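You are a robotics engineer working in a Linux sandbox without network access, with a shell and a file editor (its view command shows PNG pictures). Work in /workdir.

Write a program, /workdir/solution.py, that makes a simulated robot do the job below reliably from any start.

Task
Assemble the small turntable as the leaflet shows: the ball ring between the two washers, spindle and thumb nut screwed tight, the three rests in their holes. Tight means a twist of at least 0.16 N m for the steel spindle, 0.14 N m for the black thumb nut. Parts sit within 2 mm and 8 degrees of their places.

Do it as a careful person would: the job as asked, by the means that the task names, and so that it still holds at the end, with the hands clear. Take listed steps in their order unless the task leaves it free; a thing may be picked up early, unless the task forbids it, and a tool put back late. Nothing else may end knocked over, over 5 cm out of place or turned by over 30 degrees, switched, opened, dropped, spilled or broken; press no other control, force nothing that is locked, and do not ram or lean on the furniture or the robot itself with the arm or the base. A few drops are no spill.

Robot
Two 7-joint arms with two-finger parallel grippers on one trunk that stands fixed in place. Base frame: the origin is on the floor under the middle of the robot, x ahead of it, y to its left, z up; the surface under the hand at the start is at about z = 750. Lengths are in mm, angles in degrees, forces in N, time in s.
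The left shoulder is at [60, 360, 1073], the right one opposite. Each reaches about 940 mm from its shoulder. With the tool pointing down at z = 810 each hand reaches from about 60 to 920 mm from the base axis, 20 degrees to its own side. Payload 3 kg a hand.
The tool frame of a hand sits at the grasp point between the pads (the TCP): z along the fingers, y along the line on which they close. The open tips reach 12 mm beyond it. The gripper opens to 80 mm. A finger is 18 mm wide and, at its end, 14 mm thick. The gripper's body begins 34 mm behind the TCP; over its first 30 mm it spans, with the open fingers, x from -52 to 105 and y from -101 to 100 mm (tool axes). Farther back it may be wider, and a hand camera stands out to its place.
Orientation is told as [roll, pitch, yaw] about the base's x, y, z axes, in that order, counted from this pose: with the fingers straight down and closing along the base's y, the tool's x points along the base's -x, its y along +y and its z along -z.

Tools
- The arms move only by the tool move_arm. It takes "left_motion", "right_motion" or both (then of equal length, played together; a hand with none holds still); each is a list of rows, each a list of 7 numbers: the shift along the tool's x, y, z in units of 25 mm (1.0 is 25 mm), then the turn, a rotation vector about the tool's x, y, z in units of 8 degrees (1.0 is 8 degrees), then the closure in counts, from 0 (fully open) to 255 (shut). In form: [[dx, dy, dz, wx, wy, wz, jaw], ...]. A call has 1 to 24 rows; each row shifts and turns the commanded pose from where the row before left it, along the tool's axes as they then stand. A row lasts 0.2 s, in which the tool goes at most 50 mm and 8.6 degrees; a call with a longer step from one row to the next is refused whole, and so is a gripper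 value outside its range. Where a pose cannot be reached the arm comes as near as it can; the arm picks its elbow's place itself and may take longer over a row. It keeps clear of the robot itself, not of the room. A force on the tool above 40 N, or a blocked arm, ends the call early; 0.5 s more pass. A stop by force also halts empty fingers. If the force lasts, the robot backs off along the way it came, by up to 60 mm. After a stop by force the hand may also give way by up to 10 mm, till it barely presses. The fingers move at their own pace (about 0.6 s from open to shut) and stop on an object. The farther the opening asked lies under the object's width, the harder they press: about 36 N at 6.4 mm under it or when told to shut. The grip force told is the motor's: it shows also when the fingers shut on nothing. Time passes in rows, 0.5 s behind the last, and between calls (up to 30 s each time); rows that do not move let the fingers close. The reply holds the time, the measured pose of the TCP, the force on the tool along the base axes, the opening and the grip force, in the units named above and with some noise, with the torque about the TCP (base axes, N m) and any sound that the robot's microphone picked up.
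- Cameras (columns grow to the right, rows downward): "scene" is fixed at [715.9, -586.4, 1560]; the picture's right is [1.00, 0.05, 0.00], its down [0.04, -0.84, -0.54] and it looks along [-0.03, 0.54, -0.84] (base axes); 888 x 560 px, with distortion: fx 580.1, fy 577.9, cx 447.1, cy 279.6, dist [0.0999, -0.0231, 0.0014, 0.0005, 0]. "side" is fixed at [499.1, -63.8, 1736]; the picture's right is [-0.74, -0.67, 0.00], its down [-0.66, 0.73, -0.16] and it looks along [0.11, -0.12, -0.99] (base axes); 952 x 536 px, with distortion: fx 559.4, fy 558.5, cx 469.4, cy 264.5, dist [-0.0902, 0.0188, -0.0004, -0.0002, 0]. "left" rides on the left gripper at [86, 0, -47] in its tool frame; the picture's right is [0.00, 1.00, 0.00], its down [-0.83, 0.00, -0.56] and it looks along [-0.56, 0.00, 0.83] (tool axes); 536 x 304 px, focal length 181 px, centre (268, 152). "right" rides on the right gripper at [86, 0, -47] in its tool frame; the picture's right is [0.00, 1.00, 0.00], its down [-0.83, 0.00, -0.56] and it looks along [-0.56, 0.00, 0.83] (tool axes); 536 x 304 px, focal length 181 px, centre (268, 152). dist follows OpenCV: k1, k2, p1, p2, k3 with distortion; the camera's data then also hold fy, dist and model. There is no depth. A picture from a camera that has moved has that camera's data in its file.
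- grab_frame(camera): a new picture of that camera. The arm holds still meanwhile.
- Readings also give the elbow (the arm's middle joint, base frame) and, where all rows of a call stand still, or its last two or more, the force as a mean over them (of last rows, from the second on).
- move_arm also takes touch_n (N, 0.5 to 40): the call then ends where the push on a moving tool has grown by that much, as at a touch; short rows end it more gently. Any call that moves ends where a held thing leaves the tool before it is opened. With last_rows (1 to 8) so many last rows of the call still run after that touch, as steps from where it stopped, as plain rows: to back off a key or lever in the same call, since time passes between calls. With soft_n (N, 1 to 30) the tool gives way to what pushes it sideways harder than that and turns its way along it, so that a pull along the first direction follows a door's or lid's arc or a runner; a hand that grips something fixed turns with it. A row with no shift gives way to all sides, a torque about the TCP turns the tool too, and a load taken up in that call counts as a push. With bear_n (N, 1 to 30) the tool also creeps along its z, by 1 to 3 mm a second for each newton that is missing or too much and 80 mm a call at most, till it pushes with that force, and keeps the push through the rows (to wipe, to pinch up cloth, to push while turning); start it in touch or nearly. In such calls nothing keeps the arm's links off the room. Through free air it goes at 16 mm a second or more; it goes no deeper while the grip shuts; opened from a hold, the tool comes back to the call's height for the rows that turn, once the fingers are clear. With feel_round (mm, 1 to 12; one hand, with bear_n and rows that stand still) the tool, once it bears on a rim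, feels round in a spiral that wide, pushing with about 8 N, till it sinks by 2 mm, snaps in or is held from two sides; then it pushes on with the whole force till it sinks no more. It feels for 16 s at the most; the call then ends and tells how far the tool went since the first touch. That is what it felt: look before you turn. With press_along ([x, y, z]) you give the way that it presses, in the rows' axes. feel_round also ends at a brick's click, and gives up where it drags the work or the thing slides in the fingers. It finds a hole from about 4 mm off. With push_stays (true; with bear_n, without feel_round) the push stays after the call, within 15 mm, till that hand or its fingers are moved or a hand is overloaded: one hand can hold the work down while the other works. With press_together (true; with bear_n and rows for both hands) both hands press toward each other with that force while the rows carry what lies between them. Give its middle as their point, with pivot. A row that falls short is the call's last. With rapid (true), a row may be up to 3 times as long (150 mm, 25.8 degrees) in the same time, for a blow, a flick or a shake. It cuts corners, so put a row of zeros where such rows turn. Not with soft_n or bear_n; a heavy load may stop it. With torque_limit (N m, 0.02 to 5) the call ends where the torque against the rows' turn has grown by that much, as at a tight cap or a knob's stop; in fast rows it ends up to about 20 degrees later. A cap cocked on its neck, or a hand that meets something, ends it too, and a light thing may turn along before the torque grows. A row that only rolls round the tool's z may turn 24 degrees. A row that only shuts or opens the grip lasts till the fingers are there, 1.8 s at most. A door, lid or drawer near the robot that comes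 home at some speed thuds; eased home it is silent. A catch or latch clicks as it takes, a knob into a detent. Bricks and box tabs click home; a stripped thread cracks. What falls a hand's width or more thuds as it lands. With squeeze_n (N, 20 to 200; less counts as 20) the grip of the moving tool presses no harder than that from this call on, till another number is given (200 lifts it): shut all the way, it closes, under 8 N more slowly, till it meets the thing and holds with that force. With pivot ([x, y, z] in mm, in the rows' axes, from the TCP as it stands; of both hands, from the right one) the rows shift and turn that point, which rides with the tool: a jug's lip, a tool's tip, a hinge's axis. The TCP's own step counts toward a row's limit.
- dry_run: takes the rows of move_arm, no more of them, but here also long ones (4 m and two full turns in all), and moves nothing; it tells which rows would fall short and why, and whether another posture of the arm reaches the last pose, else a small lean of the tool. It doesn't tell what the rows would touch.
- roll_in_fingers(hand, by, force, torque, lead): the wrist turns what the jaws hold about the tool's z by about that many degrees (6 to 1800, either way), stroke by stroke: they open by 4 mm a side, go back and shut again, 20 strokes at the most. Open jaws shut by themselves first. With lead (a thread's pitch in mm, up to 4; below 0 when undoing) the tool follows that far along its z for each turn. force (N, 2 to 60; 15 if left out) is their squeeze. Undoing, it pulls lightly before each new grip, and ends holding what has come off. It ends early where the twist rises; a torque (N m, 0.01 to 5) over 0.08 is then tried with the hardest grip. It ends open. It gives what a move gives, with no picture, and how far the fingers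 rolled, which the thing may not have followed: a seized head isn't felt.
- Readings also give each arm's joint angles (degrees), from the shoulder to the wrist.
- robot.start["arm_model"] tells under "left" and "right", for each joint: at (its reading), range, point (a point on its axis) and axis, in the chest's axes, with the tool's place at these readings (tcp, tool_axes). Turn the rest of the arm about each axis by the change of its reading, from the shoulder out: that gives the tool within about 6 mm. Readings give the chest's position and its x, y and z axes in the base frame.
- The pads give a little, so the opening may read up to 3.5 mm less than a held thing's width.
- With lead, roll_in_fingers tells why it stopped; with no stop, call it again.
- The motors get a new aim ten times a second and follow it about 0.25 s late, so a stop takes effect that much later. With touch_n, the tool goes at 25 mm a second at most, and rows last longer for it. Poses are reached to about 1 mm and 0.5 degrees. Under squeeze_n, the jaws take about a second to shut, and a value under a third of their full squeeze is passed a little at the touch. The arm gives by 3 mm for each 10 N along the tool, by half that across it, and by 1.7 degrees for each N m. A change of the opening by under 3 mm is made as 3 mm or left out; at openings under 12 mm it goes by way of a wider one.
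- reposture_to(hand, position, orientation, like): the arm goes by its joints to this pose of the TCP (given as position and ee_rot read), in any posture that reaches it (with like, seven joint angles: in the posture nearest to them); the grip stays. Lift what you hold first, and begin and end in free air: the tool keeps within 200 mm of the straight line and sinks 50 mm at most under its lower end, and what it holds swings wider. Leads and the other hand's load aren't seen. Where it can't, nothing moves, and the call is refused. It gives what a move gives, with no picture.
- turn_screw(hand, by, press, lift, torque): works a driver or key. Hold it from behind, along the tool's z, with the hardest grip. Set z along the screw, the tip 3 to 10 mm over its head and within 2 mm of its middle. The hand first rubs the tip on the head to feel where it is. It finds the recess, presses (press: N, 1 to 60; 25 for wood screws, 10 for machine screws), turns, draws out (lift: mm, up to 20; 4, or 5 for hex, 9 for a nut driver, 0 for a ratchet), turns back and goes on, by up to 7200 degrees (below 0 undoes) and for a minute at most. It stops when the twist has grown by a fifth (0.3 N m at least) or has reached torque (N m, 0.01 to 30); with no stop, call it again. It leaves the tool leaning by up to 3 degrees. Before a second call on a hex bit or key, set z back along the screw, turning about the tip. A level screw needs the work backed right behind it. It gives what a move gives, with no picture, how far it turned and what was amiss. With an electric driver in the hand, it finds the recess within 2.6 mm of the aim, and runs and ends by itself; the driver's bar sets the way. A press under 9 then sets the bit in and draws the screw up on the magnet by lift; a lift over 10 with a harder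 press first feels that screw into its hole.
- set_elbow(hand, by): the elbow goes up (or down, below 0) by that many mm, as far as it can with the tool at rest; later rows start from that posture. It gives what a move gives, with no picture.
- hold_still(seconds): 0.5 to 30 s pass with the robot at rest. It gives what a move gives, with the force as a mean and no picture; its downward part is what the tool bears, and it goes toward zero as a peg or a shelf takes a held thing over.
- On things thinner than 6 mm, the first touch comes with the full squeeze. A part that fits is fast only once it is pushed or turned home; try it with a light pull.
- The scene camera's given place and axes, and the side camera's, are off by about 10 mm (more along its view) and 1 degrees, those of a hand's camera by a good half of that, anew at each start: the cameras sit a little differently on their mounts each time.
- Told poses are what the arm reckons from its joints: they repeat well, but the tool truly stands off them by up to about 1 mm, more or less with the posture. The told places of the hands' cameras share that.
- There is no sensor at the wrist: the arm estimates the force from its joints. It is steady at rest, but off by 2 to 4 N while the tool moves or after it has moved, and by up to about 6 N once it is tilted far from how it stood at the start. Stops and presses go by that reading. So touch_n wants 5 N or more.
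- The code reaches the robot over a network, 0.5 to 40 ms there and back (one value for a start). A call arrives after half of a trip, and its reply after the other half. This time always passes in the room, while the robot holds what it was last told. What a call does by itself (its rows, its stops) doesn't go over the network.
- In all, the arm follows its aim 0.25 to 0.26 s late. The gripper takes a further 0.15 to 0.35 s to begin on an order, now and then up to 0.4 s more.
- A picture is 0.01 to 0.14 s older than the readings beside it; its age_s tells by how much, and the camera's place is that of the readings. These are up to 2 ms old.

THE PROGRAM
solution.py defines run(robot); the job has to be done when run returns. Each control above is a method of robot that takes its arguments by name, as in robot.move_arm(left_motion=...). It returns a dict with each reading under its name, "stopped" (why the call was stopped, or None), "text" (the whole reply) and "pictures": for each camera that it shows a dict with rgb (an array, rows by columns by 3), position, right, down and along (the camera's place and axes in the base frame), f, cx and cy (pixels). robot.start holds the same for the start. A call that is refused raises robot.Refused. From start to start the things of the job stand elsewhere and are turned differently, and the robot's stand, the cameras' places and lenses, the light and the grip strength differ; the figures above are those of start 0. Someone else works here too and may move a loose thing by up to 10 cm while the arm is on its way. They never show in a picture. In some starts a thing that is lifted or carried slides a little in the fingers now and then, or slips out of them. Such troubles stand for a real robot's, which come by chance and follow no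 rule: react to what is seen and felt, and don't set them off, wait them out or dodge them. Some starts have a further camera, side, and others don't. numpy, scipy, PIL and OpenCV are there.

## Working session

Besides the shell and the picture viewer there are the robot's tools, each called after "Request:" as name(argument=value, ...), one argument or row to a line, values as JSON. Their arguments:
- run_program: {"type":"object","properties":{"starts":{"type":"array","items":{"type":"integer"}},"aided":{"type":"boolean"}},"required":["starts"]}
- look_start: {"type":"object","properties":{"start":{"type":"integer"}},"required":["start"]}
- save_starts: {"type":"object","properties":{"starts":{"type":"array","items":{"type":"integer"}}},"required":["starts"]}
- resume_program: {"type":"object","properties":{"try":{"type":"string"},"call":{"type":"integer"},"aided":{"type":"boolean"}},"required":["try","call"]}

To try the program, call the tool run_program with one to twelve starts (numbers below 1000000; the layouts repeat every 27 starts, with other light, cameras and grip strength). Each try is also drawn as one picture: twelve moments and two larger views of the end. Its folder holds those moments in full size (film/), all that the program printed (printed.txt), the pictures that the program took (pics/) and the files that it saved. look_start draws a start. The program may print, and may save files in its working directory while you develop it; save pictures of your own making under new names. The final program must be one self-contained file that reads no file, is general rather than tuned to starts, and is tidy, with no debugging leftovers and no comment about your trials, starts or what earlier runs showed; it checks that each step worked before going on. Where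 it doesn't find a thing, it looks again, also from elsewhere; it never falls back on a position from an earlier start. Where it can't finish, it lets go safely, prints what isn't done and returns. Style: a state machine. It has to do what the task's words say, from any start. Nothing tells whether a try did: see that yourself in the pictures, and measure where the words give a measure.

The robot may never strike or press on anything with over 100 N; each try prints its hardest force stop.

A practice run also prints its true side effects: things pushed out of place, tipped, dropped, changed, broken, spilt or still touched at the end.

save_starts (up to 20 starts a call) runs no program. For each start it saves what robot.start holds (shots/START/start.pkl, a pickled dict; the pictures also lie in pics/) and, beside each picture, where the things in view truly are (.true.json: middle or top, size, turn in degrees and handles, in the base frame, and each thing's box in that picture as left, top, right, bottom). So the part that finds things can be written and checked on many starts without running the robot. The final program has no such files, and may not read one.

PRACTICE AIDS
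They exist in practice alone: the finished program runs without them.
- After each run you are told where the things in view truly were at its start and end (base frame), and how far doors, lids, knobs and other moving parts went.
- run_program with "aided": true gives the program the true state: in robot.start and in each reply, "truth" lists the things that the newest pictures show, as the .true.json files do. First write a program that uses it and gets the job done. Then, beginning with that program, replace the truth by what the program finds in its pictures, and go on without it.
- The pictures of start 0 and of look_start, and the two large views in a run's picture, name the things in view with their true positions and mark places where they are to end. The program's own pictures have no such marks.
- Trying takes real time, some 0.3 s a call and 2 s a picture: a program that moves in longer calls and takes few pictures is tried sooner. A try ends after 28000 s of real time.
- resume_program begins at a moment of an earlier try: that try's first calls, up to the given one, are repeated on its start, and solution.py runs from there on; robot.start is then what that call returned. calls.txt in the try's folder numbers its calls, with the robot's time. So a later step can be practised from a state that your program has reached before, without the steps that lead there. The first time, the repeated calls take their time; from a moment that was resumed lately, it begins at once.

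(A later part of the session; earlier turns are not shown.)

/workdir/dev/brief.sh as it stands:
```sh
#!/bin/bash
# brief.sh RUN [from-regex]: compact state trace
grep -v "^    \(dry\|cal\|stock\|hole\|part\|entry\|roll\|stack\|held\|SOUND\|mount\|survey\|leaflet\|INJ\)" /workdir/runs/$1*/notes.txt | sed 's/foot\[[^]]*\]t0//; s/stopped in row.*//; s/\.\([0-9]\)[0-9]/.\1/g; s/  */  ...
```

Request:
run_program(
  starts=[3011,3012,3013,3014,3015,3016,3017,3018],
  aided=true,
)

```text
start 3011: the program ran to its end; ended at 1660 s after 635 calls; force stops 3, the hardest at 40 N; side effects: none; picture: runs/058_start3011/film.png
truly, at the start (base frame, mm): iron turntable foot middle [583.0, -137.0, 767.0], turned 125.0 degrees; steel washer middle [695.0, -301.0, 776.0], turned -30.0 degrees; brass ball ring middle [764.0, -183.0, 777.0], turned -30.0 degrees; steel washer middle [730.0, -242.0, 776.0], turned -30.0 degrees; turntable head middle [508.0, 51.0, 761.0], turned -57.0 degrees; red pot rest middle [799.0, -271.0, 777.0], turned -30.0 degrees; red pot rest middle [776.0, -311.0, 777.0], turned -30.0 degrees; red pot rest middle [752.0, -350.0, 777.0], turned -30.0 degrees; steel spindle middle [833.0, -212.0, 791.0], turned 150.0 degrees; black thumb nut middle [414.0, -76.0, 755.0], turned -84.0 degrees; parts holder middle [763.0, -261.0, 763.0], turned -30.0 degrees; small turntable leaflet middle [822.0, 129.0, 883.0], turned -31.0 degrees
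truly, at the end (base frame, mm): iron turntable foot middle [583.0, -138.0, 767.0], turned 123.0 degrees; steel washer middle [582.0, -138.0, 802.0], turned -15.0 degrees; brass ball ring middle [764.0, -183.0, 777.0], turned -30.0 degrees; steel washer middle [583.0, -138.0, 798.0], turned -28.0 degrees; turntable head middle [508.0, 51.0, 761.0], turned -57.0 degrees; red pot rest middle [798.0, -271.0, 777.0], turned -30.0 degrees; red pot rest middle [775.0, -310.0, 777.0], turned -30.0 degrees; red pot rest middle [752.0, -350.0, 777.0], turned -30.0 degrees; steel spindle middle [583.0, -138.0, 809.0], turned -12.0 degrees; black thumb nut middle [414.0, -76.0, 755.0], turned -84.0 degrees; door middle [475.0, 899.0, 999.0], turned to -0.0 degrees (shut 0.0, open 100.0); door lever middle [679.0, 695.0, 1021.0], turned to -0.0 degrees (shut 0.0, open 40.0)
truly, parts that move: door lever turns from 0 (shut) to 40 (open) degrees: -0 at the start, -0 to 2.6 on the way, -0 at the end; door turns from 0 (shut) to 100 (open) degrees: 0 at the start, 0 to 0 on the way, -0 at the end
The spindle has slipped out of the fingers.
The spindle is tight: the twist rose to 0.28 N m.
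The washer has slipped out of the fingers.
APPROACH was cut short: the left hand did not get to [740. 616. 888.]
APPROACH was cut short: the left hand did not get to [745. 615. 888.]
APPROACH was cut short: the left hand did not get to [740. 616. 888.]
Not finished: PLAN was tried 10 times. Still to fit: washer, ring, washer, head, nut, rest, rest, rest.

start 3012: the program ran to its end; ended at 951 s after 407 calls; force stops 0; side effects: none; picture: runs/058_start3012/film.png
truly, at the start (base frame, mm): iron turntable foot middle [655.0, 41.0, 767.0], turned 93.0 degrees; steel washer middle [689.0, -171.0, 776.0], turned -42.0 degrees; brass ball ring middle [780.0, -70.0, 777.0], turned -42.0 degrees; steel washer middle [735.0, -121.0, 776.0], turned -42.0 degrees; turntable head middle [533.0, 199.0, 761.0], turned 38.0 degrees; red pot rest middle [796.0, -163.0, 777.0], turned -42.0 degrees; red pot rest middle [765.0, -197.0, 777.0], turned -42.0 degrees; red pot rest middle [734.0, -231.0, 777.0], turned -42.0 degrees; steel spindle middle [842.0, -113.0, 791.0], turned 138.0 degrees; black thumb nut middle [520.0, -25.0, 755.0], turned 135.0 degrees; parts holder middle [763.0, -146.0, 763.0], turned -42.0 degrees; small turntable leaflet middle [891.0, 148.0, 883.0], turned -40.0 degrees
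truly, at the end (base frame, mm): iron turntable foot middle [655.0, 40.0, 767.0], turned 85.0 degrees; steel washer middle [655.0, 40.0, 798.0], turned 124.0 degrees; brass ball ring middle [655.0, 41.0, 803.0], turned -28.0 degrees; steel washer middle [655.0, 41.0, 808.0], turned 9.0 degrees; turntable head middle [656.0, 41.0, 821.0], turned 15.0 degrees; red pot rest middle [796.0, -163.0, 777.0], turned -42.0 degrees; red pot rest middle [765.0, -197.0, 777.0], turned -42.0 degrees; red pot rest middle [734.0, -231.0, 777.0], turned -42.0 degrees; steel spindle middle [655.0, 40.0, 809.0], turned -116.0 degrees; black thumb nut middle [595.0, 7.0, 763.0], turned 110.0 degrees
The spindle has slipped out of the fingers.
The spindle is tight: the twist rose to 0.28 N m.
The washer has slipped out of the fingers.
The ring has slipped out of the fingers.
The washer has slipped out of the fingers.
The head has slipped out of the fingers.
The nut has slipped out of the fingers.
Not finished: the head cannot be reached to move it. Still to fit: nut, rest, rest, rest.

start 3013: the program ran to its end; ended at 1241 s after 539 calls; force stops 0; side effects: none; picture: runs/058_start3013/film.png
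truly, at the start (base frame, mm): iron turntable foot middle [650.0, -29.0, 767.0], turned -104.0 degrees; steel washer middle [655.0, -259.0, 776.0], turned -55.0 degrees; brass ball ring middle [767.0, -181.0, 777.0], turned -55.0 degrees; steel washer middle [711.0, -220.0, 776.0], turned -55.0 degrees; turntable head middle [411.0, 22.0, 761.0], turned 142.0 degrees; red pot rest middle [761.0, -275.0, 777.0], turned -55.0 degrees; red pot rest middle [724.0, -301.0, 777.0], turned -55.0 degrees; red pot rest middle [686.0, -328.0, 777.0], turned -55.0 degrees; steel spindle middle [817.0, -236.0, 791.0], turned 125.0 degrees; black thumb nut middle [582.0, -144.0, 755.0], turned 174.0 degrees; small turntable leaflet middle [831.0, 125.0, 883.0], turned -35.0 degrees; parts holder middle [733.0, -251.0, 763.0], turned -55.0 degrees
truly, at the end (base frame, mm): iron turntable foot middle [648.0, -30.0, 767.0], turned -108.0 degrees; steel washer middle [648.0, -30.0, 808.0], turned -25.0 degrees; brass ball ring middle [648.0, -30.0, 803.0], turned 37.0 degrees; steel washer middle [648.0, -30.0, 798.0], turned -138.0 degrees; turntable head middle [648.0, -30.0, 821.0], turned 126.0 degrees; red pot rest middle [693.0, -50.0, 830.0], turned -88.0 degrees; red pot rest middle [607.0, -60.0, 830.0], turned -78.0 degrees; red pot rest middle [643.0, 19.0, 830.0], turned 4.0 degrees; steel spindle middle [648.0, -30.0, 809.0], turned -121.0 degrees; black thumb nut middle [648.0, -30.0, 840.0], turned 143.0 degrees; door middle [511.0, 935.0, 999.0], turned to 0.0 degrees (shut 0.0, open 100.0)
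truly, parts that move: door turns from 0 (shut) to 100 (open) degrees: 0 at the start, 0 to 0 on the way, 0 at the end
The spindle has slipped out of the fingers.
The spindle is tight: the twist rose to 0.28 N m.
The washer has slipped out of the fingers.
The ring has slipped out of the fingers.
The washer has slipped out of the fingers.
The head has slipped out of the fingers.
The nut has slipped out of the fingers.
The nut is tight: the twist rose to 0.26 N m.
The rest has slipped out of the fingers.
The rest has slipped out of the fingers.
The rest has slipped out of the fingers.
The turntable is assembled.

start 3014: the program ran to its end; ended at 1566 s after 865 calls; force stops 0; side effects: none; picture: runs/058_start3014/film.png
truly, at the start (base frame, mm): iron turntable foot middle [397.0, 76.0, 767.0], turned 134.0 degrees; steel washer middle [722.0, -139.0, 776.0], turned -30.0 degrees; brass ball ring middle [789.0, -21.0, 777.0], turned -30.0 degrees; steel washer middle [756.0, -80.0, 776.0], turned -30.0 degrees; turntable head middle [534.0, 189.0, 761.0], turned -151.0 degrees; red pot rest middle [825.0, -108.0, 777.0], turned -30.0 degrees; red pot rest middle [802.0, -148.0, 777.0], turned -30.0 degrees; red pot rest middle [780.0, -188.0, 777.0], turned -30.0 degrees; steel spindle middle [859.0, -49.0, 791.0], turned 150.0 degrees; black thumb nut middle [540.0, -112.0, 755.0], turned -14.0 degrees; small turntable leaflet middle [839.0, 208.0, 883.0], turned -48.0 degrees; parts holder middle [789.0, -99.0, 763.0], turned -30.0 degrees
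truly, at the end (base frame, mm): iron turntable foot middle [396.0, 75.0, 767.0], turned 131.0 degrees; steel washer middle [397.0, 75.0, 798.0], turned 22.0 degrees; brass ball ring middle [397.0, 75.0, 803.0], turned 10.0 degrees; steel washer middle [397.0, 75.0, 808.0], turned 25.0 degrees; turntable head middle [397.0, 75.0, 821.0], turned -138.0 degrees; red pot rest middle [411.0, 122.0, 830.0], turned 16.0 degrees; red pot rest middle [347.0, 64.0, 830.0], turned 153.0 degrees; red pot rest middle [430.0, 38.0, 830.0], turned -159.0 degrees; steel spindle middle [396.0, 75.0, 809.0], turned -137.0 degrees; black thumb nut middle [396.0, 75.0, 840.0], turned -3.0 degrees
The spindle has slipped out of the fingers.
The spindle is tight: the twist rose to 0.28 N m.
The washer has slipped out of the fingers.
The ring has slipped out of the fingers.
The washer has slipped out of the fingers.
The head has slipped out of the fingers.
The head has slipped out of the fingers.
The nut has slipped out of the fingers.
The nut is tight: the twist rose to 0.26 N m.
The rest has slipped out of the fingers.
The rest has slipped out of the fingers.
ALIGN was cut short: the right hand did not get to [247.  90. 923.]
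ALIGN was cut short: the right hand did not get to [247.  90. 923.]
ALIGN was cut short: the right hand did not get to [247.  90. 923.]
The rest has slipped out of the fingers.
The rest has slipped out of the fingers.
The turntable is assembled.

start 3015: the program ran to its end; ended at 1157 s after 515 calls; force stops 0; side effects: none; picture: runs/058_start3015/film.png
truly, at the start (base frame, mm): iron turntable foot middle [653.0, 40.0, 767.0], turned 100.0 degrees; steel washer middle [660.0, -179.0, 776.0], turned -52.0 degrees; brass ball ring middle [767.0, -95.0, 777.0], turned -52.0 degrees; steel washer middle [714.0, -137.0, 776.0], turned -52.0 degrees; turntable head middle [534.0, 193.0, 761.0], turned 122.0 degrees; red pot rest middle [767.0, -189.0, 777.0], turned -52.0 degrees; red pot rest middle [731.0, -218.0, 777.0], turned -52.0 degrees; red pot rest middle [695.0, -246.0, 777.0], turned -52.0 degrees; steel spindle middle [821.0, -148.0, 791.0], turned 128.0 degrees; black thumb nut middle [452.0, 64.0, 755.0], turned -81.0 degrees; parts holder middle [737.0, -167.0, 763.0], turned -52.0 degrees; small turntable leaflet middle [912.0, 160.0, 883.0], turned -55.0 degrees
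truly, at the end (base frame, mm): iron turntable foot middle [654.0, 38.0, 767.0], turned 97.0 degrees; steel washer middle [654.0, 39.0, 808.0], turned 96.0 degrees; brass ball ring middle [653.0, 38.0, 803.0], turned -51.0 degrees; steel washer middle [654.0, 39.0, 798.0], turned -32.0 degrees; turntable head middle [654.0, 38.0, 821.0], turned 106.0 degrees; red pot rest middle [605.0, 25.0, 830.0], turned -107.0 degrees; red pot rest middle [666.0, 87.0, 830.0], turned -18.0 degrees; red pot rest middle [690.0, 3.0, 830.0], turned -154.0 degrees; steel spindle middle [654.0, 38.0, 809.0], turned -147.0 degrees; black thumb nut middle [654.0, 38.0, 840.0], turned -96.0 degrees
The spindle has slipped out of the fingers.
The spindle is tight: the twist rose to 0.28 N m.
The washer has slipped out of the fingers.
The ring has slipped out of the fingers.
The washer has slipped out of the fingers.
The head has slipped out of the fingers.
The nut has slipped out of the fingers.
The nut is tight: the twist rose to 0.26 N m.
The rest has slipped out of the fingers.
The rest has slipped out of the fingers.
The rest has slipped out of the fingers.
The turntable is assembled.

start 3016: the program ran to its end; ended at 974 s after 488 calls; force stops 0; side effects: none; picture: runs/058_start3016/film.png
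truly, at the start (base frame, mm): iron turntable foot middle [688.0, 123.0, 767.0], turned 115.0 degrees; steel washer middle [692.0, -138.0, 776.0], turned -25.0 degrees; brass ball ring middle [750.0, -15.0, 777.0], turned -25.0 degrees; steel washer middle [721.0, -76.0, 776.0], turned -25.0 degrees; turntable head middle [465.0, 163.0, 761.0], turned 145.0 degrees; red pot rest middle [792.0, -99.0, 777.0], turned -25.0 degrees; red pot rest middle [773.0, -140.0, 777.0], turned -25.0 degrees; red pot rest middle [753.0, -182.0, 777.0], turned -25.0 degrees; steel spindle middle [822.0, -37.0, 791.0], turned 155.0 degrees; black thumb nut middle [648.0, -10.0, 755.0], turned -110.0 degrees; small turntable leaflet middle [852.0, 310.0, 883.0], turned -51.0 degrees; parts holder middle [756.0, -92.0, 763.0], turned -25.0 degrees
truly, at the end (base frame, mm): iron turntable foot middle [685.0, 123.0, 767.0], turned 114.0 degrees; steel washer middle [685.0, 122.0, 808.0], turned 22.0 degrees; brass ball ring middle [685.0, 123.0, 803.0], turned -176.0 degrees; steel washer middle [685.0, 123.0, 798.0], turned 54.0 degrees; turntable head middle [628.0, 134.0, 809.0], turned 152.0 degrees; red pot rest middle [792.0, -99.0, 777.0], turned -25.0 degrees; red pot rest middle [773.0, -141.0, 777.0], turned -25.0 degrees; red pot rest middle [753.0, -182.0, 777.0], turned -25.0 degrees; steel spindle middle [685.0, 123.0, 809.0], turned -77.0 degrees; black thumb nut middle [648.0, -10.0, 755.0], turned -110.0 degrees
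The spindle has slipped out of the fingers.
The spindle is tight: the twist rose to 0.28 N m.
The washer has slipped out of the fingers.
The ring has slipped out of the fingers.
The ring has slipped out of the fingers.
The washer has slipped out of the fingers.
The head has slipped out of the fingers.
Not finished: the head is nowhere to be seen. Still to fit: head, nut, rest, rest, rest.

start 3017: the program ran to its end; ended at 2274 s after 627 calls; force stops 1, the hardest at 40 N; side effects: bw rest on the floor; picture: runs/058_start3017/film.png
truly, at the start (base frame, mm): iron turntable foot middle [493.0, -408.0, 767.0], turned -172.0 degrees; steel washer middle [358.0, -592.0, 776.0], turned -107.0 degrees; brass ball ring middle [489.0, -631.0, 777.0], turned -107.0 degrees; steel washer middle [423.0, -611.0, 776.0], turned -107.0 degrees; turntable head middle [396.0, -215.0, 761.0], turned 137.0 degrees; red pot rest middle [412.0, -685.0, 777.0], turned -107.0 degrees; red pot rest middle [368.0, -672.0, 777.0], turned -107.0 degrees; red pot rest middle [324.0, -658.0, 777.0], turned -107.0 degrees; steel spindle middle [477.0, -705.0, 791.0], turned 73.0 degrees; black thumb nut middle [334.0, -436.0, 755.0], turned -177.0 degrees; parts holder middle [412.0, -648.0, 763.0], turned -107.0 degrees; small turntable leaflet middle [727.0, -524.0, 883.0], turned -88.0 degrees
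truly, at the end (base frame, mm): iron turntable foot middle [536.0, -330.0, 767.0], turned -176.0 degrees; steel washer middle [536.0, -330.0, 808.0], turned -120.0 degrees; brass ball ring middle [537.0, -330.0, 803.0], turned -74.0 degrees; steel washer middle [536.0, -330.0, 798.0], turned -136.0 degrees; turntable head middle [536.0, -330.0, 821.0], turned 104.0 degrees; red pot rest middle [571.0, -365.0, 830.0], turned -76.0 degrees; red pot rest middle [546.0, -413.0, 758.0], turned 42.0 degrees; red pot rest middle [162.0, -686.0, 8.0], turned -79.0 degrees; steel spindle middle [536.0, -330.0, 809.0], turned -174.0 degrees; black thumb nut middle [536.0, -330.0, 840.0], turned 65.0 degrees; parts holder middle [413.0, -647.0, 763.0], turned -107.0 degrees
The spindle has slipped out of the fingers.
The spindle is tight: the twist rose to 0.28 N m.
The washer has slipped out of the fingers.
The ring has slipped out of the fingers.
The washer has slipped out of the fingers.
The washer has slipped out of the fingers.
The head has slipped out of the fingers.
The nut has slipped out of the fingers.
The nut turns freely at its seat; it is tried the other way up.
The nut is tight: the twist rose to 0.26 N m.
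The rest has slipped out of the fingers.
The rest has slipped out of the fingers.
Not finished: the rest is nowhere to be seen. Still to fit: rest, rest.

start 3018: the program ran to its end; ended at 1230 s after 508 calls; force stops 0; side effects: none; picture: runs/058_start3018/film.png
truly, at the start (base frame, mm): iron turntable foot middle [607.0, -43.0, 767.0], turned 13.0 degrees; steel washer middle [681.0, -288.0, 776.0], turned -36.0 degrees; brass ball ring middle [761.0, -178.0, 777.0], turned -36.0 degrees; steel washer middle [721.0, -233.0, 776.0], turned -36.0 degrees; turntable head middle [404.0, 11.0, 761.0], turned -138.0 degrees; red pot rest middle [787.0, -268.0, 777.0], turned -36.0 degrees; red pot rest middle [760.0, -305.0, 777.0], turned -36.0 degrees; red pot rest middle [733.0, -342.0, 777.0], turned -36.0 degrees; steel spindle middle [827.0, -213.0, 791.0], turned 144.0 degrees; black thumb nut middle [551.0, -230.0, 755.0], turned 30.0 degrees; small turntable leaflet middle [758.0, 150.0, 883.0], turned -50.0 degrees; parts holder middle [752.0, -255.0, 763.0], turned -36.0 degrees
truly, at the end (base frame, mm): iron turntable foot middle [606.0, -43.0, 767.0], turned 12.0 degrees; steel washer middle [607.0, -43.0, 808.0], turned -16.0 degrees; brass ball ring middle [607.0, -43.0, 803.0], turned -16.0 degrees; steel washer middle [607.0, -43.0, 798.0], turned 9.0 degrees; turntable head middle [607.0, -43.0, 821.0], turned -152.0 degrees; red pot rest middle [631.0, -88.0, 830.0], turned 136.0 degrees; red pot rest middle [557.0, -42.0, 830.0], turned -123.0 degrees; red pot rest middle [633.0, -1.0, 830.0], turned -11.0 degrees; steel spindle middle [606.0, -43.0, 809.0], turned -93.0 degrees; black thumb nut middle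 [606.0, -43.0, 840.0], turned -45.0 degrees; door middle [475.0, 899.0, 999.0], turned to 0.0 degrees (shut 0.0, open 100.0)
truly, parts that move: door turns from 0 (shut) to 100 (open) degrees: 0 at the start, 0 to 0 on the way, 0 at the end
The spindle has slipped out of the fingers.
The spindle is tight: the twist rose to 0.28 N m.
The washer has slipped out of the fingers.
The ring has slipped out of the fingers.
The washer has slipped out of the fingers.
The head has slipped out of the fingers.
The nut has slipped out of the fingers.
The nut is tight: the twist rose to 0.26 N m.
The rest has slipped out of the fingers.
The rest has slipped out of the fingers.
The rest has slipped out of the fingers.
The turntable is assembled.
```

```bash
cd /workdir; W=170 dev/brief.sh 058_start3011 | awk '/ 1 washer/{p=1} p' | head -90
```

```text
#95 t363 1 washer PLAN washer[695, -301, 776]t0 washer[729, -242, 776]t0
 plan 48.6 ([ 728.9 -243.5 780. ] 15.0 0) (right (40 56.0 2) None)
#101 t363 1 washer APPROACH 
#105 t375 1 washer GRASP washer[695, -301, 776]t0 washer[729, -242, 776]t0
 grasp [ 0.5 0.1 -0.4] 37.7 25.6
#111 t385 1 washer ALIGN 
 goal 37.5 ([ 583.7 -137.9 809.6 ] 15.0 -0.0) None
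#113 t390 1 washer RECOVER 
 DROPPED [ 584. -136.9 886.3] None
#114 t391 1 washer PRESS 
 press 39.4 24.1 [ 0.5 0.1 39.4 ] 
#120 t402 1 washer PRESS 
 press 39.4 24.1 [-0.2 0.1 39.4 ] 
#128 t415 1 washer HUNT 
 hunt (([ 583.4 -137.4 829.0] 31.2 0.3) ([ 635.9 -131.0 764.8] 45.6 0.3) ([ 582.3 -136.7 830.4] 26.1 0.2) ([583.5 -88.3 768.5] 45.6 0.2) ([ 728.7 -186.5 771.2 ] 90.0 0.2)
 truth washer[695, -301, 776]t0 washer[582, -136, 832]t33
 hunt (([ 758.0 -177.2 757.4 ] 0.0 0.2) ([900.5 -33.5 754.1] 40.1 0.2) ([ 758.1 -177.8 764.0] 90.0 0.2) ([855.7 -12.2 757.7] 40.8 0.2) ([ 692.7 -283.0 783.5] 90.0 0.1))
 truth washer[695, -301, 776]t0 washer[582, -136, 832]t33
 hunt (([699.9 111.9 750.1] 39.5 0.2) ([677.7 112.9 786.2] 90.0 0.2) ([691.2 118.9 754.3 ] 28.9 0.2) ([717.1 140.3 795.1] 90.0 0.1) ([713.7 136.0 795.2] 90.0 0.1))
 truth washer[695, -301, 776]t0 washer[582, -136, 832]t33
 hunt (([ 627.8 -109.1 761.8] 51.6 0.3) ([452.9 198.1 767.8 ] 90.0 0.2) ([ 626.6 -114.3 761.0] 25.9 0.2) ([541.5 -99.5 744.2] 34.6 0.1) ([565.6 -89.3 747.9 ] 0.0 0.1))
 hunt (([ 765.8 -178.8 764.3] 31.2 0.3) ([ 582.9 -137.0 828.8] 29.7 0.3) ([ 583.8 -138.6 790.7] 0.0 0.2) ([ 582.6 -136.3 829.2] 27.4 0.2) ([ 590.9 -149.7 783.1] 45.4 0.2)
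 truth washer[695, -301, 776]t0 washer[582, -136, 832]t33
 hunt (([ 519.9 -148.8 749.7] 38.5 0.3) ([ 592.1 -129.9 826.8] 39.1 0.2) ([ 588.2 -211.7 833.1] 0.0 0.2) ([ 589.2 -128.2 821.7 ] 21.9 0.2) ([ 582.4 -140.1 791.9] 0.0 0.1)
 truth washer[695, -301, 776]t0 washer[582, -136, 832]t33
 hunt (([ 539.0 -177.7 745.7] 44.8 0.3) ([ 533.3 -164.5 744.5] 35.6 0.2) ([ 560.4 -181.1 738.4] 37.2 0.2) ([ 529.2 -168.0 748.9] 42.9 0.2) ([ 554.1 -195.7 750.4 ] 38.3 0.
 truth washer[695, -301, 776]t0 washer[582, -136, 832]t33
 hunt (([ 581.7 -138.4 828.6] 29.9 0.4) ([ 580.8 -142. 834.0] 29.2 0.3) ([543.6 -52.4 806.9] 27.4 0.3) ([ 579.0 -135.7 769.4] 26.6 0.3) ([ 576.1 -137.7 770.2] 26.0 0.3))
 hunt (([ 583.2 -137.1 828.7] 29.9 0.3) ([ 635.3 -127.4 764.3 ] 46.1 0.3) ([ 669.5 -293.0 789.2] 90.0 0.2) ([588.7 -85.0 765.2] 45.3 0.2) ([ 582.3 -136.2 829.8] 27.0 0.2)
 truth washer[695, -301, 776]t0 washer[582, -136, 832]t33
 found [ 766.6 -179.6 766.0] [ 0.3 -0.3 0.8]
#191 t595 1 washer PLAN washer[695, -301, 776]t0 washer[582, -136, 832]t33
 plan 48.6 ([ 694.5 -302.3 780. ] 0.0 0) (right (40 56.0 2) None)
#195 t608 1 washer APPROACH 
#199 t618 1 washer GRASP washer[695, -301, 776]t0 washer[582, -136, 832]t33
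 grasp [ 0.1 -0.0 -0.3 ] 38.9 25.4
#205 t627 1 washer ALIGN 
 goal 37.2 ([ 583.4 -138.0 809.7 ] 15.0 0.1) None
#209 t633 1 washer SEAT washer[583, -138, 871]t0 washer[582, -136, 832]t33
 seat 8.3
#221 t651 1 washer PRESS 
 press 5.1 24.1 [ 1.7 -0.1 5.1 ] 
#230 t668 1 washer PRESS 
 press 4.9 24.1 [1.1 0.4 4.9 ] 
#237 t682 1 washer HUNT 
 hunt (([ 568.3 -153.1 777.4] 36.6 0.2) ([ 587.3 -139.1 774.0] 25.2 0.2) ([640.3 -62.8 852.6] 77.8 0.2) ([ 600.9 -113.8 771.1] 30.6 0.2) ([635.3 -70.0 857.4] 102.4 0.2))
 truth washer[582, -138, 802]t0 washer[583, -138, 798]t0
 hunt (([1045.6 -421.6 754.2] 35.9 0.3) ([1046.7 -401.4 759.4] 29.3 0.2) ([1054.4 -409.6 750.4] 33.8 0.2) ([1051.8 -417.8 750.4] 32.2 0.2) ([1059.6 -424.6 758.6] 45.2 0.2
 hunt (([1142.1 -403. 757.6] 29.8 0.4) ([1197.3 -472.2 763.8] 31.7 0.4) ([1182.0 -428.6 761.6] 35.5 0.3) ([1063.1 -432.7 743.2] 37.8 0.3) ([1042.8 -432.5 757.0] 41.1 0.3)
 truth washer[582, -138, 802]t0 washer[583, -138, 798]t0
 hunt (([913.7 -47.7 759.1] 48.8 0.3) ([843.3 -6.6 759.6] 47.8 0.3) ([822.3 9.6 755.1] 49.0 0.2) ([ 691.8 -294.7 758.5] 28.8 0.1) ([ 754.6 -166.5 759.9] 90.0 0.1))
 truth washer[582, -138, 802]t0 washer[583, -138, 798]t0
 hunt (([ 635.9 -124.5 763.2] 47.1 0.2) ([ 599.4 -147.3 787.8] 47.4 0.2) ([ 574.9 -153.4 785.4] 50.8 0.2) ([ 584.1 -139.0 776.6 ] 0.0 0.2) ([ 584.4 -154.0 793.1] 90.0 0.2
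 truth washer[582, -138, 802]t0 washer[583, -138, 798]t0
 hunt (([ 578.1 -147.5 775.1] 30.9 0.3) ([ 629.6 -136.4 768.2] 37.6 0.3) ([ 539.3 -177.2 746.9 ] 36.4 0.2) ([ 532.8 -162.3 743.1] 35.2 0.2) ([643.2 -73.8 857.1] 79.7 0.2)
 hunt (([ 634.0 -124.3 765. ] 44.4 0.3) ([571.4 -85.2 763.4] 47.1 0.3) ([ 581.9 -134.1 771.6] 0.0 0.2) ([ 595.9 -143.0 788.0] 11.2 0.2) ([ 579.4 -151.5 786.4] 34.1 0.1))
 truth washer[582, -138, 802]t0 washer[583, -138, 798]t0
 hunt (([ 743.0 -369.2 757.8] 34.0 0.3) ([ 722.2 -358.1 758.4] 33.9 0.2) ([ 755.4 -371.8 755.2] 34.0 0.2) ([ 708.3 -365. 766.7] 35.2 0.2) ([ 743.6 -360.6 781.7 ] 90.0 0.1
 truth washer[582, -138, 802]t0 washer[583, -138, 798]t0
 hunt (([ 751.7 -334.2 774.0] 90.0 0.1) ([ 756.1 -337.6 775.8] 90.0 0.1) ([ 692.8 -324.3 773.3] 28.0 0.1) ([ 743.3 -341.9 781.5] 42.3 0.1) ([ 759.4 -336.0 776.4] 0.0 0.0)
 truth washer[582, -138, 802]t0 washer[583, -138, 798]t0
 found [1142.9 -403.6 759.3] [ 0.3 -0.3 0.8]
#300 t858 1 washer PLAN washer[582, -138, 802]t0 washer[583, -138, 798]t0
 plan inf None None
 slide [0. 0. 0.]
#301 t867 1 washer HUNT 
 hunt (([556.8 -78.3 832.3] 28.7 0.4) ([573.0 -49.7 776.8] 29.2 0.3) ([ 757. -178.4 765.1] 73.0 0.2) ([590.0 -51.7 826.7] 30.6 0.2) ([ 605.7 -101.3 775.7] 40.0 0.2))
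 hunt (([ 629.5 -109.9 764. ] 49.5 0.2) ([ 598.8 -147.1 796.1] 107.8 0.1) ([ 595.5 -136.2 791.0] 23.4 0.1) ([ 574.5 -149.1 790.0] 15.4 0.1) ([ 577.7 -126.3 793.6] 0.0 0.1
 truth washer[582, -138, 802]t0 washer[583, -138, 798]t0
 hunt (([894.9 -23.8 748.0] 47.1 0.4) ([938.2 -45.9 744.6] 47.5 0.4) ([898.0 -43.3 762.0] 38.8 0.3) ([941.6 -43.9 746.4] 31.8 0.1) ([1099.8 -345.3 758.6] 29.5 0.1))
 hunt (([918.2 109.7 771.5] 37.9 0.2) ([ 759.8 -181.4 761.7] 69.3 0.2) ([897.9 108.6 774.0] 40.5 0.1) ([914.1 81.3 787.0] 31.1 0.1) ([949.1 103.9 754.6] 13.9 0.1))
 truth washer[582, -138, 802]t0 washer[583, -138, 798]t0
 hunt (([ 761.7 -173.6 756.9 ] 32.5 0.2) ([ 758.5 -174.6 770.4 ] 0.0 0.2) ([703.5 113.5 777.3] 42.8 0.2) ([711.3 133.3 795.6] 90.0 0.2) ([ 787.8 -144.6 765.6] 71.3 0.1))
 truth washer[582, -138, 802]t0 washer[583, -138, 798]t0
 hunt (([707.7 106.6 780.3] 45.4 0.2) ([689.9 121.0 778.3] 36.2 0.2) ([689.8 108.3 757.5] 35.9 0.2) ([684.7 122.9 751.3] 40.6 0.2) ([678.2 110.7 778.7] 90.0 0.2))
 truth washer[582, -138, 802]t0 washer[583, -138, 798]t0
 hunt (([ 578.7 -152.8 785.3] 40.5 0.2) ([ 582.2 -140.6 779.4] 8.6 0.2) ([ 597.3 -142.8 781.7] 46.4 0.2) ([ 612.3 -158.7 830.3] 32.7 0.2) ([ 593.8 -142.3 783.1] 23.7 0.2)
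 truth washer[582, -138, 802]t0 washer[583, -138, 798]t0
 hunt (([ 589.5 -209.0 754.4] 35.8 0.2) ([ 575.8 -202.0 750.3 ] 37.3 0.2) ([ 787.3 -307.9 775.1] 90.0 0.2) ([ 790.3 -282.2 781.5] 76.6 0.1) ([ 577.3 -192.6 748.2] 21.1 0.
 truth washer[582, -138, 802]t0 washer[583, -138, 798]t0
 hunt (([1028.9 -422.4 762.3] 38.8 0.2) ([1035.6 -414.5 759.7] 32.9 0.2) ([1033.0 -429.9 786.2] 40.5 0.2) ([1025.4 -416.4 764.5] 26.8 0.1) ([ 801.6 -259.5 775.8] 90.0 0.1
 truth washer[582, -138, 802]t0 washer[583, -138, 798]t0
 found [708.0 108.0 781.7] [0.1 0.6 0.7 ]
#363 t1044 1 washer PLAN washer[582, -138, 802]t0 washer[583, -138, 798]t0
 plan inf None None
 slide [0. 0. 0.]
#365 t1054 1 washer HUNT 
 hunt (([677.1 110.4 784.5] 90.0 0.2) ([706.5 135.0 795.4] 90.0 0.2) ([745.1 183.0 776.2] 42.2 0.2) ([749.4 191.5 768.8] 41.9 0.1) ([692.5 104.0 758.5] 42.4 0.1))
 truth washer[582, -138, 802]t0 washer[583, -138, 798]t0
 hunt (([1037.3 199.7 754.0] 21.5 0.2) ([1060.0 73.9 766.6] 27.5 0.2) ([995.7 139.6 765.3] 96.2 0.1) ([838.5 1.6 760.3 ] 80.9 0.1) ([884.2 -21.7 758.0] 65.0 0.1))
```

```bash
cd /workdir; echo 3012; W=170 dev/brief.sh 058_start3012 | tail -14; echo 3016;  W=190 dev/brief.sh 058_start3016 | awk '/ 4 head/{p=1} p' | head -32; echo 3017;  W=130 dev/brief.sh 058_start3017 | awk '/ 7 rest/{p=1} p' | grep -v "hunt\|truth" | head -50
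```

```text
3012
 hunt (([598.7 8.2 759.8] 44.8 0.4) ([598.4 8.6 759.5] 42.2 0.3) ([601.1 6.8 763.3] 90.0 0.3) ([591.0 0.7 767.8 ] 113.0 0.2) ([596.2 9.9 765.2] 100.4 0.2))
 truth nut[595, 7, 763]t138
 hunt (([599.2 7.9 759.5] 46.5 0.5) ([599.7 8.5 761.2 ] 57.6 0.5) ([591.1 4.8 767.1] 123.3 0.5) ([596.5 9.1 759.6] 32.7 0.4) ([594.7 10.7 761.0] 52.1 0.4))
 hunt (([598.7 8.1 759.6] 44.7 0.4) ([598.5 8.5 759.1] 41.4 0.3) ([591.5 4.2 767.0] 127.0 0.3) ([599.5 8.1 760.8] 57.6 0.3) ([595.5 6.3 758.0] 0.0 0.3))
 truth nut[595, 7, 763]t138
 hunt (([597.7 7.8 759.8] 43.3 0.5) ([597.9 6.9 760.1] 42.3 0.4) ([597.6 8.4 758.8] 38.9 0.3) ([589.6 5.0 766.6] 90.0 0.3) ([601.2 4.5 760.0] 77.3 0.3))
 hunt (([598.7 8.1 759.8] 44.2 0.4) ([598.6 8.5 759.2] 41.9 0.3) ([591.4 0.8 768.1 ] 115.1 0.3) ([596.8 9.2 763.3] 64.5 0.2) ([601.0 -0.0 761.6] 90.0 0.2))
 truth nut[595, 7, 763]t138
 found [595.3 6.2 763.7] [-0.6 -0.3 0.7]
#403 t936 5 nut PLAN nut[595, 7, 763]t138
 plan inf None None
 slide [91.7 24.5 0. ]
#405 t947 5 nut MOVE_HEAD 
#405 t947 5 nut GIVE_UP nut[595, 7, 763]t138
3016
#408 t800 4 head PLAN head[465, 163, 761]t0
 plan 20.1 ([465.9 162.0 773. ] -30.0 0) (left (42 58.0 17) None)
#408 t800 4 head APPROACH 
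#412 t806 4 head GRASP head[465, 163, 761]t0
 grasp [-0.4 -0.0 -0.5 ] 41.6 36.3
#417 t814 4 head ALIGN 
 goal 7.3 ([684.3 121.6 832.5 ] -15.0 0.1) None
#419 t820 4 head RECOVER 
 DROPPED [684.2 121.7 898.2] None
#420 t821 4 head PRESS 
 press 14.6 23.7 [-0.2 -0.1 14.6 ] 
#428 t834 4 head PRESS 
 press 23.2 23.7 [-0.0 -0.2 23.2 ] 
#435 t845 4 head HUNT 
 hunt (([633.3 131.6 797.9] 35.7 0.1) ([683.3 72.0 783.8] 13.3 0.1) ([683.0 76.4 791.5 ] 0.0 0.1) ([628.2 130.4 794.6] 22.4 0.1) ([763.5 151.2 835.2] 38.0 0.0))
 truth head[628, 134, 809]t42
 hunt (([672.3 124.6 762.1] 11.3 0.1) ([673.4 42.2 768.2 ] 13.7 0.1) ([690.8 111.8 760.8] 13.6 0.1) ([672.9 126.7 776.8] 19.6 0.1) ([695.8 150.3 780.1] 33.1 0.1))
 truth head[628, 134, 809]t42
 hunt (([646.0 64.8 807.3] 32.0 0.1) ([655.3 119.1 835.6] 21.6 0.1) ([648.2 105.9 829. ] 22.6 0.1) ([646.2 176. 857.7] 21.6 0.1) ([647.0 124.8 840.0] 0.0 0.1))
 truth head[628, 134, 809]t42
 hunt (([644.2 127.5 779.1] 22.2 0.1) ([633.2 130.7 785.5] 0.0 0.1) ([717.1 373.7 791.8] 20.1 0.1) ([724.6 372.5 776.8] 26.7 0.0) ([672.0 214.0 750.8] 20.3 0.0))
 truth head[628, 134, 809]t42
 hunt (([646.9 -9.5 786.0] 24.7 0.1) ([641.8 133.8 797.4] 32.9 0.1) ([649.6 134.7 776.5] 0.0 0.1) ([630.1 124.6 787.3] 20.9 0.1) ([633.9 274.3 784.0] 25.0 0.1))
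 truth head[628, 134, 809]t42
 hunt (([652.3 10.0 787.8] 26.5 0.1) ([ 684.6 -126.6 740.6] 22.2 0.0) ([678.5 -31.3 778.2] 33.4 0.0) ([595.2 6.4 790.1] 29.9 0.0) ([678.1 -63.1 743.3] 23.3 0.0))
 truth head[628, 134, 809]t42
 hunt (([699.4 115.6 768.6] 22.5 0.1) ([682.6 109.6 765.5] 11.8 0.1) ([695.6 87.6 787.8] 25.1 0.1) ([671.6 101.0 778.6] 18.7 0.1) ([692.9 89.1 788.5] 14.3 0.1))
 truth head[628, 134, 809]t42
#485 t963 4 head GIVE_UP head[628, 134, 809]t42
3017
#587 t2170 7 rest PLAN rest[571, -365, 830]t0 rest[546, -413, 758]t90 rest[323, -658, 777]t0
 plan 25.1 ([ 321.2 -660.7 782. ] -45.0 0) (right (16 32.0 25) 1)
#588 t2174 7 rest APPROACH 
#592 t2185 7 rest GRASP rest[571, -365, 830]t0 rest[546, -413, 758]t90 rest[323, -658, 777]t0
 grasp [0.1 0.0 0.6 ] 15.2 35.9
#596 t2191 7 rest ALIGN 
 goal 11.2 ([ 549.5 -280.6 835.6 ] 45.0 0.2) 1
#597 t2194 7 rest RECOVER 
 DROPPED [ 324.4 -657.5 900.5] None
#598 t2195 7 rest HUNT 
#625 t2266 7 rest GIVE_UP rest[571, -365, 830]t0 rest[546, -413, 758]t90 rest[162, -686, 8]t90
```

View /workdir/runs/058_start3016/film.png

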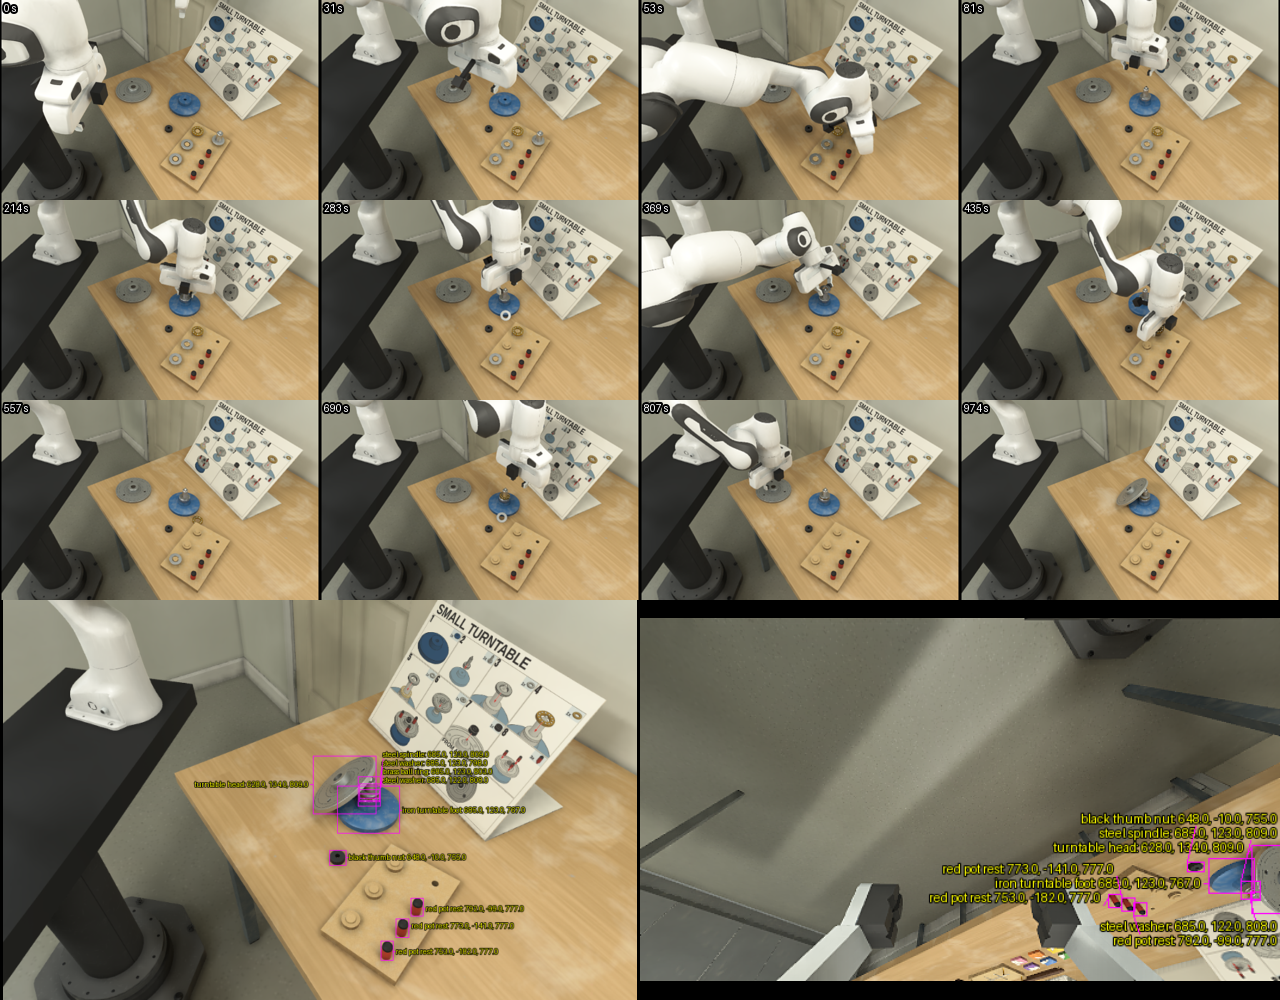

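```bash
cd /workdir; W=135 dev/brief.sh 058_start3017 | awk '/ 6 rest/{p=1} p' | grep -v "hunt\|truth\|APPROACH\|stray" | head -34; grep -n "BLOCKED\|short" runs/058_start3017/notes.txt | cut -c1-200; cat dev/t_bench.py; ls dev/hunts | wc -l
```

```text
#519 t2003 6 rest PLAN rest[411, -685, 777]t0 rest[367, -672, 777]t0 rest[323, -658, 777]t0
 plan 23.3 ([ 365.6 -674.4 782. ] -45.0 0) (right (16 32.0 25) 0)
#523 t2014 6 rest GRASP rest[411, -685, 777]t0 rest[367, -672, 777]t0 rest[323, -658, 777]t0
 grasp [0.2 0.1 0.7 ] 15.2 36.2
#527 t2020 6 rest ALIGN 
 goal 9.2 ([ 570. -365.3 835.7 ] -15.0 0.1) 0
#529 t2025 6 rest RECOVER 
 DROPPED [ 453.2 -541.3 900.3] None
#530 t2026 6 rest HUNT 
 found [ 546.2 -412.3 757.4] [-0.6 0.7 0. ]
#564 t2118 6 rest PLAN rest[411, -685, 777]t0 rest[546, -413, 758]t90 rest[323, -658, 777]t0
 plan 23.3 ([ 409.9 -687.7 782. ] -45.0 0) (right (16 32.0 25) 0)
#569 t2143 6 rest GRASP rest[411, -685, 777]t0 rest[546, -413, 758]t90 rest[323, -658, 777]t0
 grasp [-0.4 0.1 0.2 ] 15.2 35.8
#573 t2149 6 rest ALIGN 
 goal 10.1 ([ 569.4 -365.2 835.2 ] -15.0 -0.1) 0
#577 t2157 6 rest SEAT rest[570, -366, 874]t0 rest[546, -413, 758]t90 rest[323, -658, 777]t0
 seat True [ 0.4 -0.6 -1.4 ] (1.2 -3.9 7.3) None
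#584 t2168 6 rest INSPECT rest[571, -365, 830]t0 rest[546, -413, 758]t90 rest[323, -658, 777]t0
 inspect [-0.1 0.3 -0.0] 0.6 0.9
#587 t2170 7 rest PLAN rest[571, -365, 830]t0 rest[546, -413, 758]t90 rest[323, -658, 777]t0
 plan 25.1 ([ 321.2 -660.7 782. ] -45.0 0) (right (16 32.0 25) 1)
#592 t2185 7 rest GRASP rest[571, -365, 830]t0 rest[546, -413, 758]t90 rest[323, -658, 777]t0
 grasp [0.1 0.0 0.6 ] 15.2 35.9
#596 t2191 7 rest ALIGN 
 goal 11.2 ([ 549.5 -280.6 835.6 ] 45.0 0.2) 1
#597 t2194 7 rest RECOVER 
 DROPPED [ 324.4 -657.5 900.5] None
#598 t2195 7 rest HUNT 
#625 t2266 7 rest GIVE_UP rest[571, -365, 830]t0 rest[546, -413, 758]t90 rest[162, -686, 8]t90
exec(open('/workdir/dev/env.py').read())
import os,multiprocessing as mp
cv2.setNumThreads(1)
def load_case(f):
    c=pickle.load(open(f,'rb'));c['V']=[hand_view(v,c['mount']) for v in c['views']];return c
def true_axis(t):
    return np.array(t['axis']) if 'axis' in t else None
def do(f):
    c=load_case(f);t0=time.time();NOTES.clear()
    s=call_hunt(c)
    mid=s.place+SHAPES[c['kind']].height/2*s.axis
    errs=[(np.linalg.norm(mid-np.array(t['centre'])),t.get('tilt',0)) for t in c['truth']]
    e,tt=min(errs,default=(999,0))
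    near=[(int(t.get('tilt',0)),int(t['centre'][2]-750),int(apart(t['centre'],c['spot']))) for t in c['near']]
    return os.path.basename(f)[:-4],c['kind'],s.quality,e,tilt_of(s.axis),tt,near,time.time()-t0,mid
def call_hunt(c):
    grounds=[(area_round(c['spot'],150),TABLE_Z+10)]
    if apart(c['spot'],c['foot'])<200: grounds+=[(area_round(c['foot'],75),TABLE_Z+z) for z in range(30,int(c['height']),23)]
    taken=[p+SHAPES[k].height/2*a for k,p,a in c['others']]
    return hunt(c['kind'],c['V'],grounds,taken)
if os.path.exists('/workdir/dev/call_hunt.py'): exec(open('/workdir/dev/call_hunt.py').read())
def report(R,show=True):
    n=Counter()
    for name,kind,q,e,ti,tt,near,dt,mid in R:
        ok=e<5 and abs(ti-tt)<15 or (e<5 and kind in('washer','ring','nut') and abs(180-ti-tt)<15);sure=q>SURE_SIGHTING[kind]
        cls=('ok' if sure else 'ok-unsure') if ok else ('FALSE-SURE' if sure else ('miss' if near else 'none'))
        n[cls]+=1
        if show and cls not in('ok','none'): print(f'{name:24} {kind:8}{cls:11} q{q:.2f} e{e:.0f} tilt {ti:.0f} near {near} mid {np.round(mid)}')
    print(dict(n),'time',np.mean([r[7] for r in R]))
    print('edge',[(r[0],round(r[2],2),int(r[3])) for r in R if r[1] in('washer','ring') and any(n[0]==90 for n in r[6])])
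    for k in SURE_SIGHTING:
        g=sorted(r[2] for r in R if r[1]==k and r[3]<5);b=sorted(r[2] for r in R if r[1]==k and r[3]>=5)
        print(k,'good',np.round(g[:5],2),np.round(np.median(g),2) if g else '',len(g),'bad',np.round(b[-5:],2),len(b))
if __name__=='__main__':
    fs=[f for f in sorted(glob.glob('/workdir/dev/hunts/*.pkl')) if len(sys.argv)<3 or re.search(sys.argv[2],f+pickle.load(open(f,'rb'))['kind'])]
    with mp.Pool(2) as p: R=p.map(do,fs,1)
    pickle.dump(R,open(f'/workdir/dev/bench_{sys.argv[1]}.pkl','wb'));report(R)
152
```

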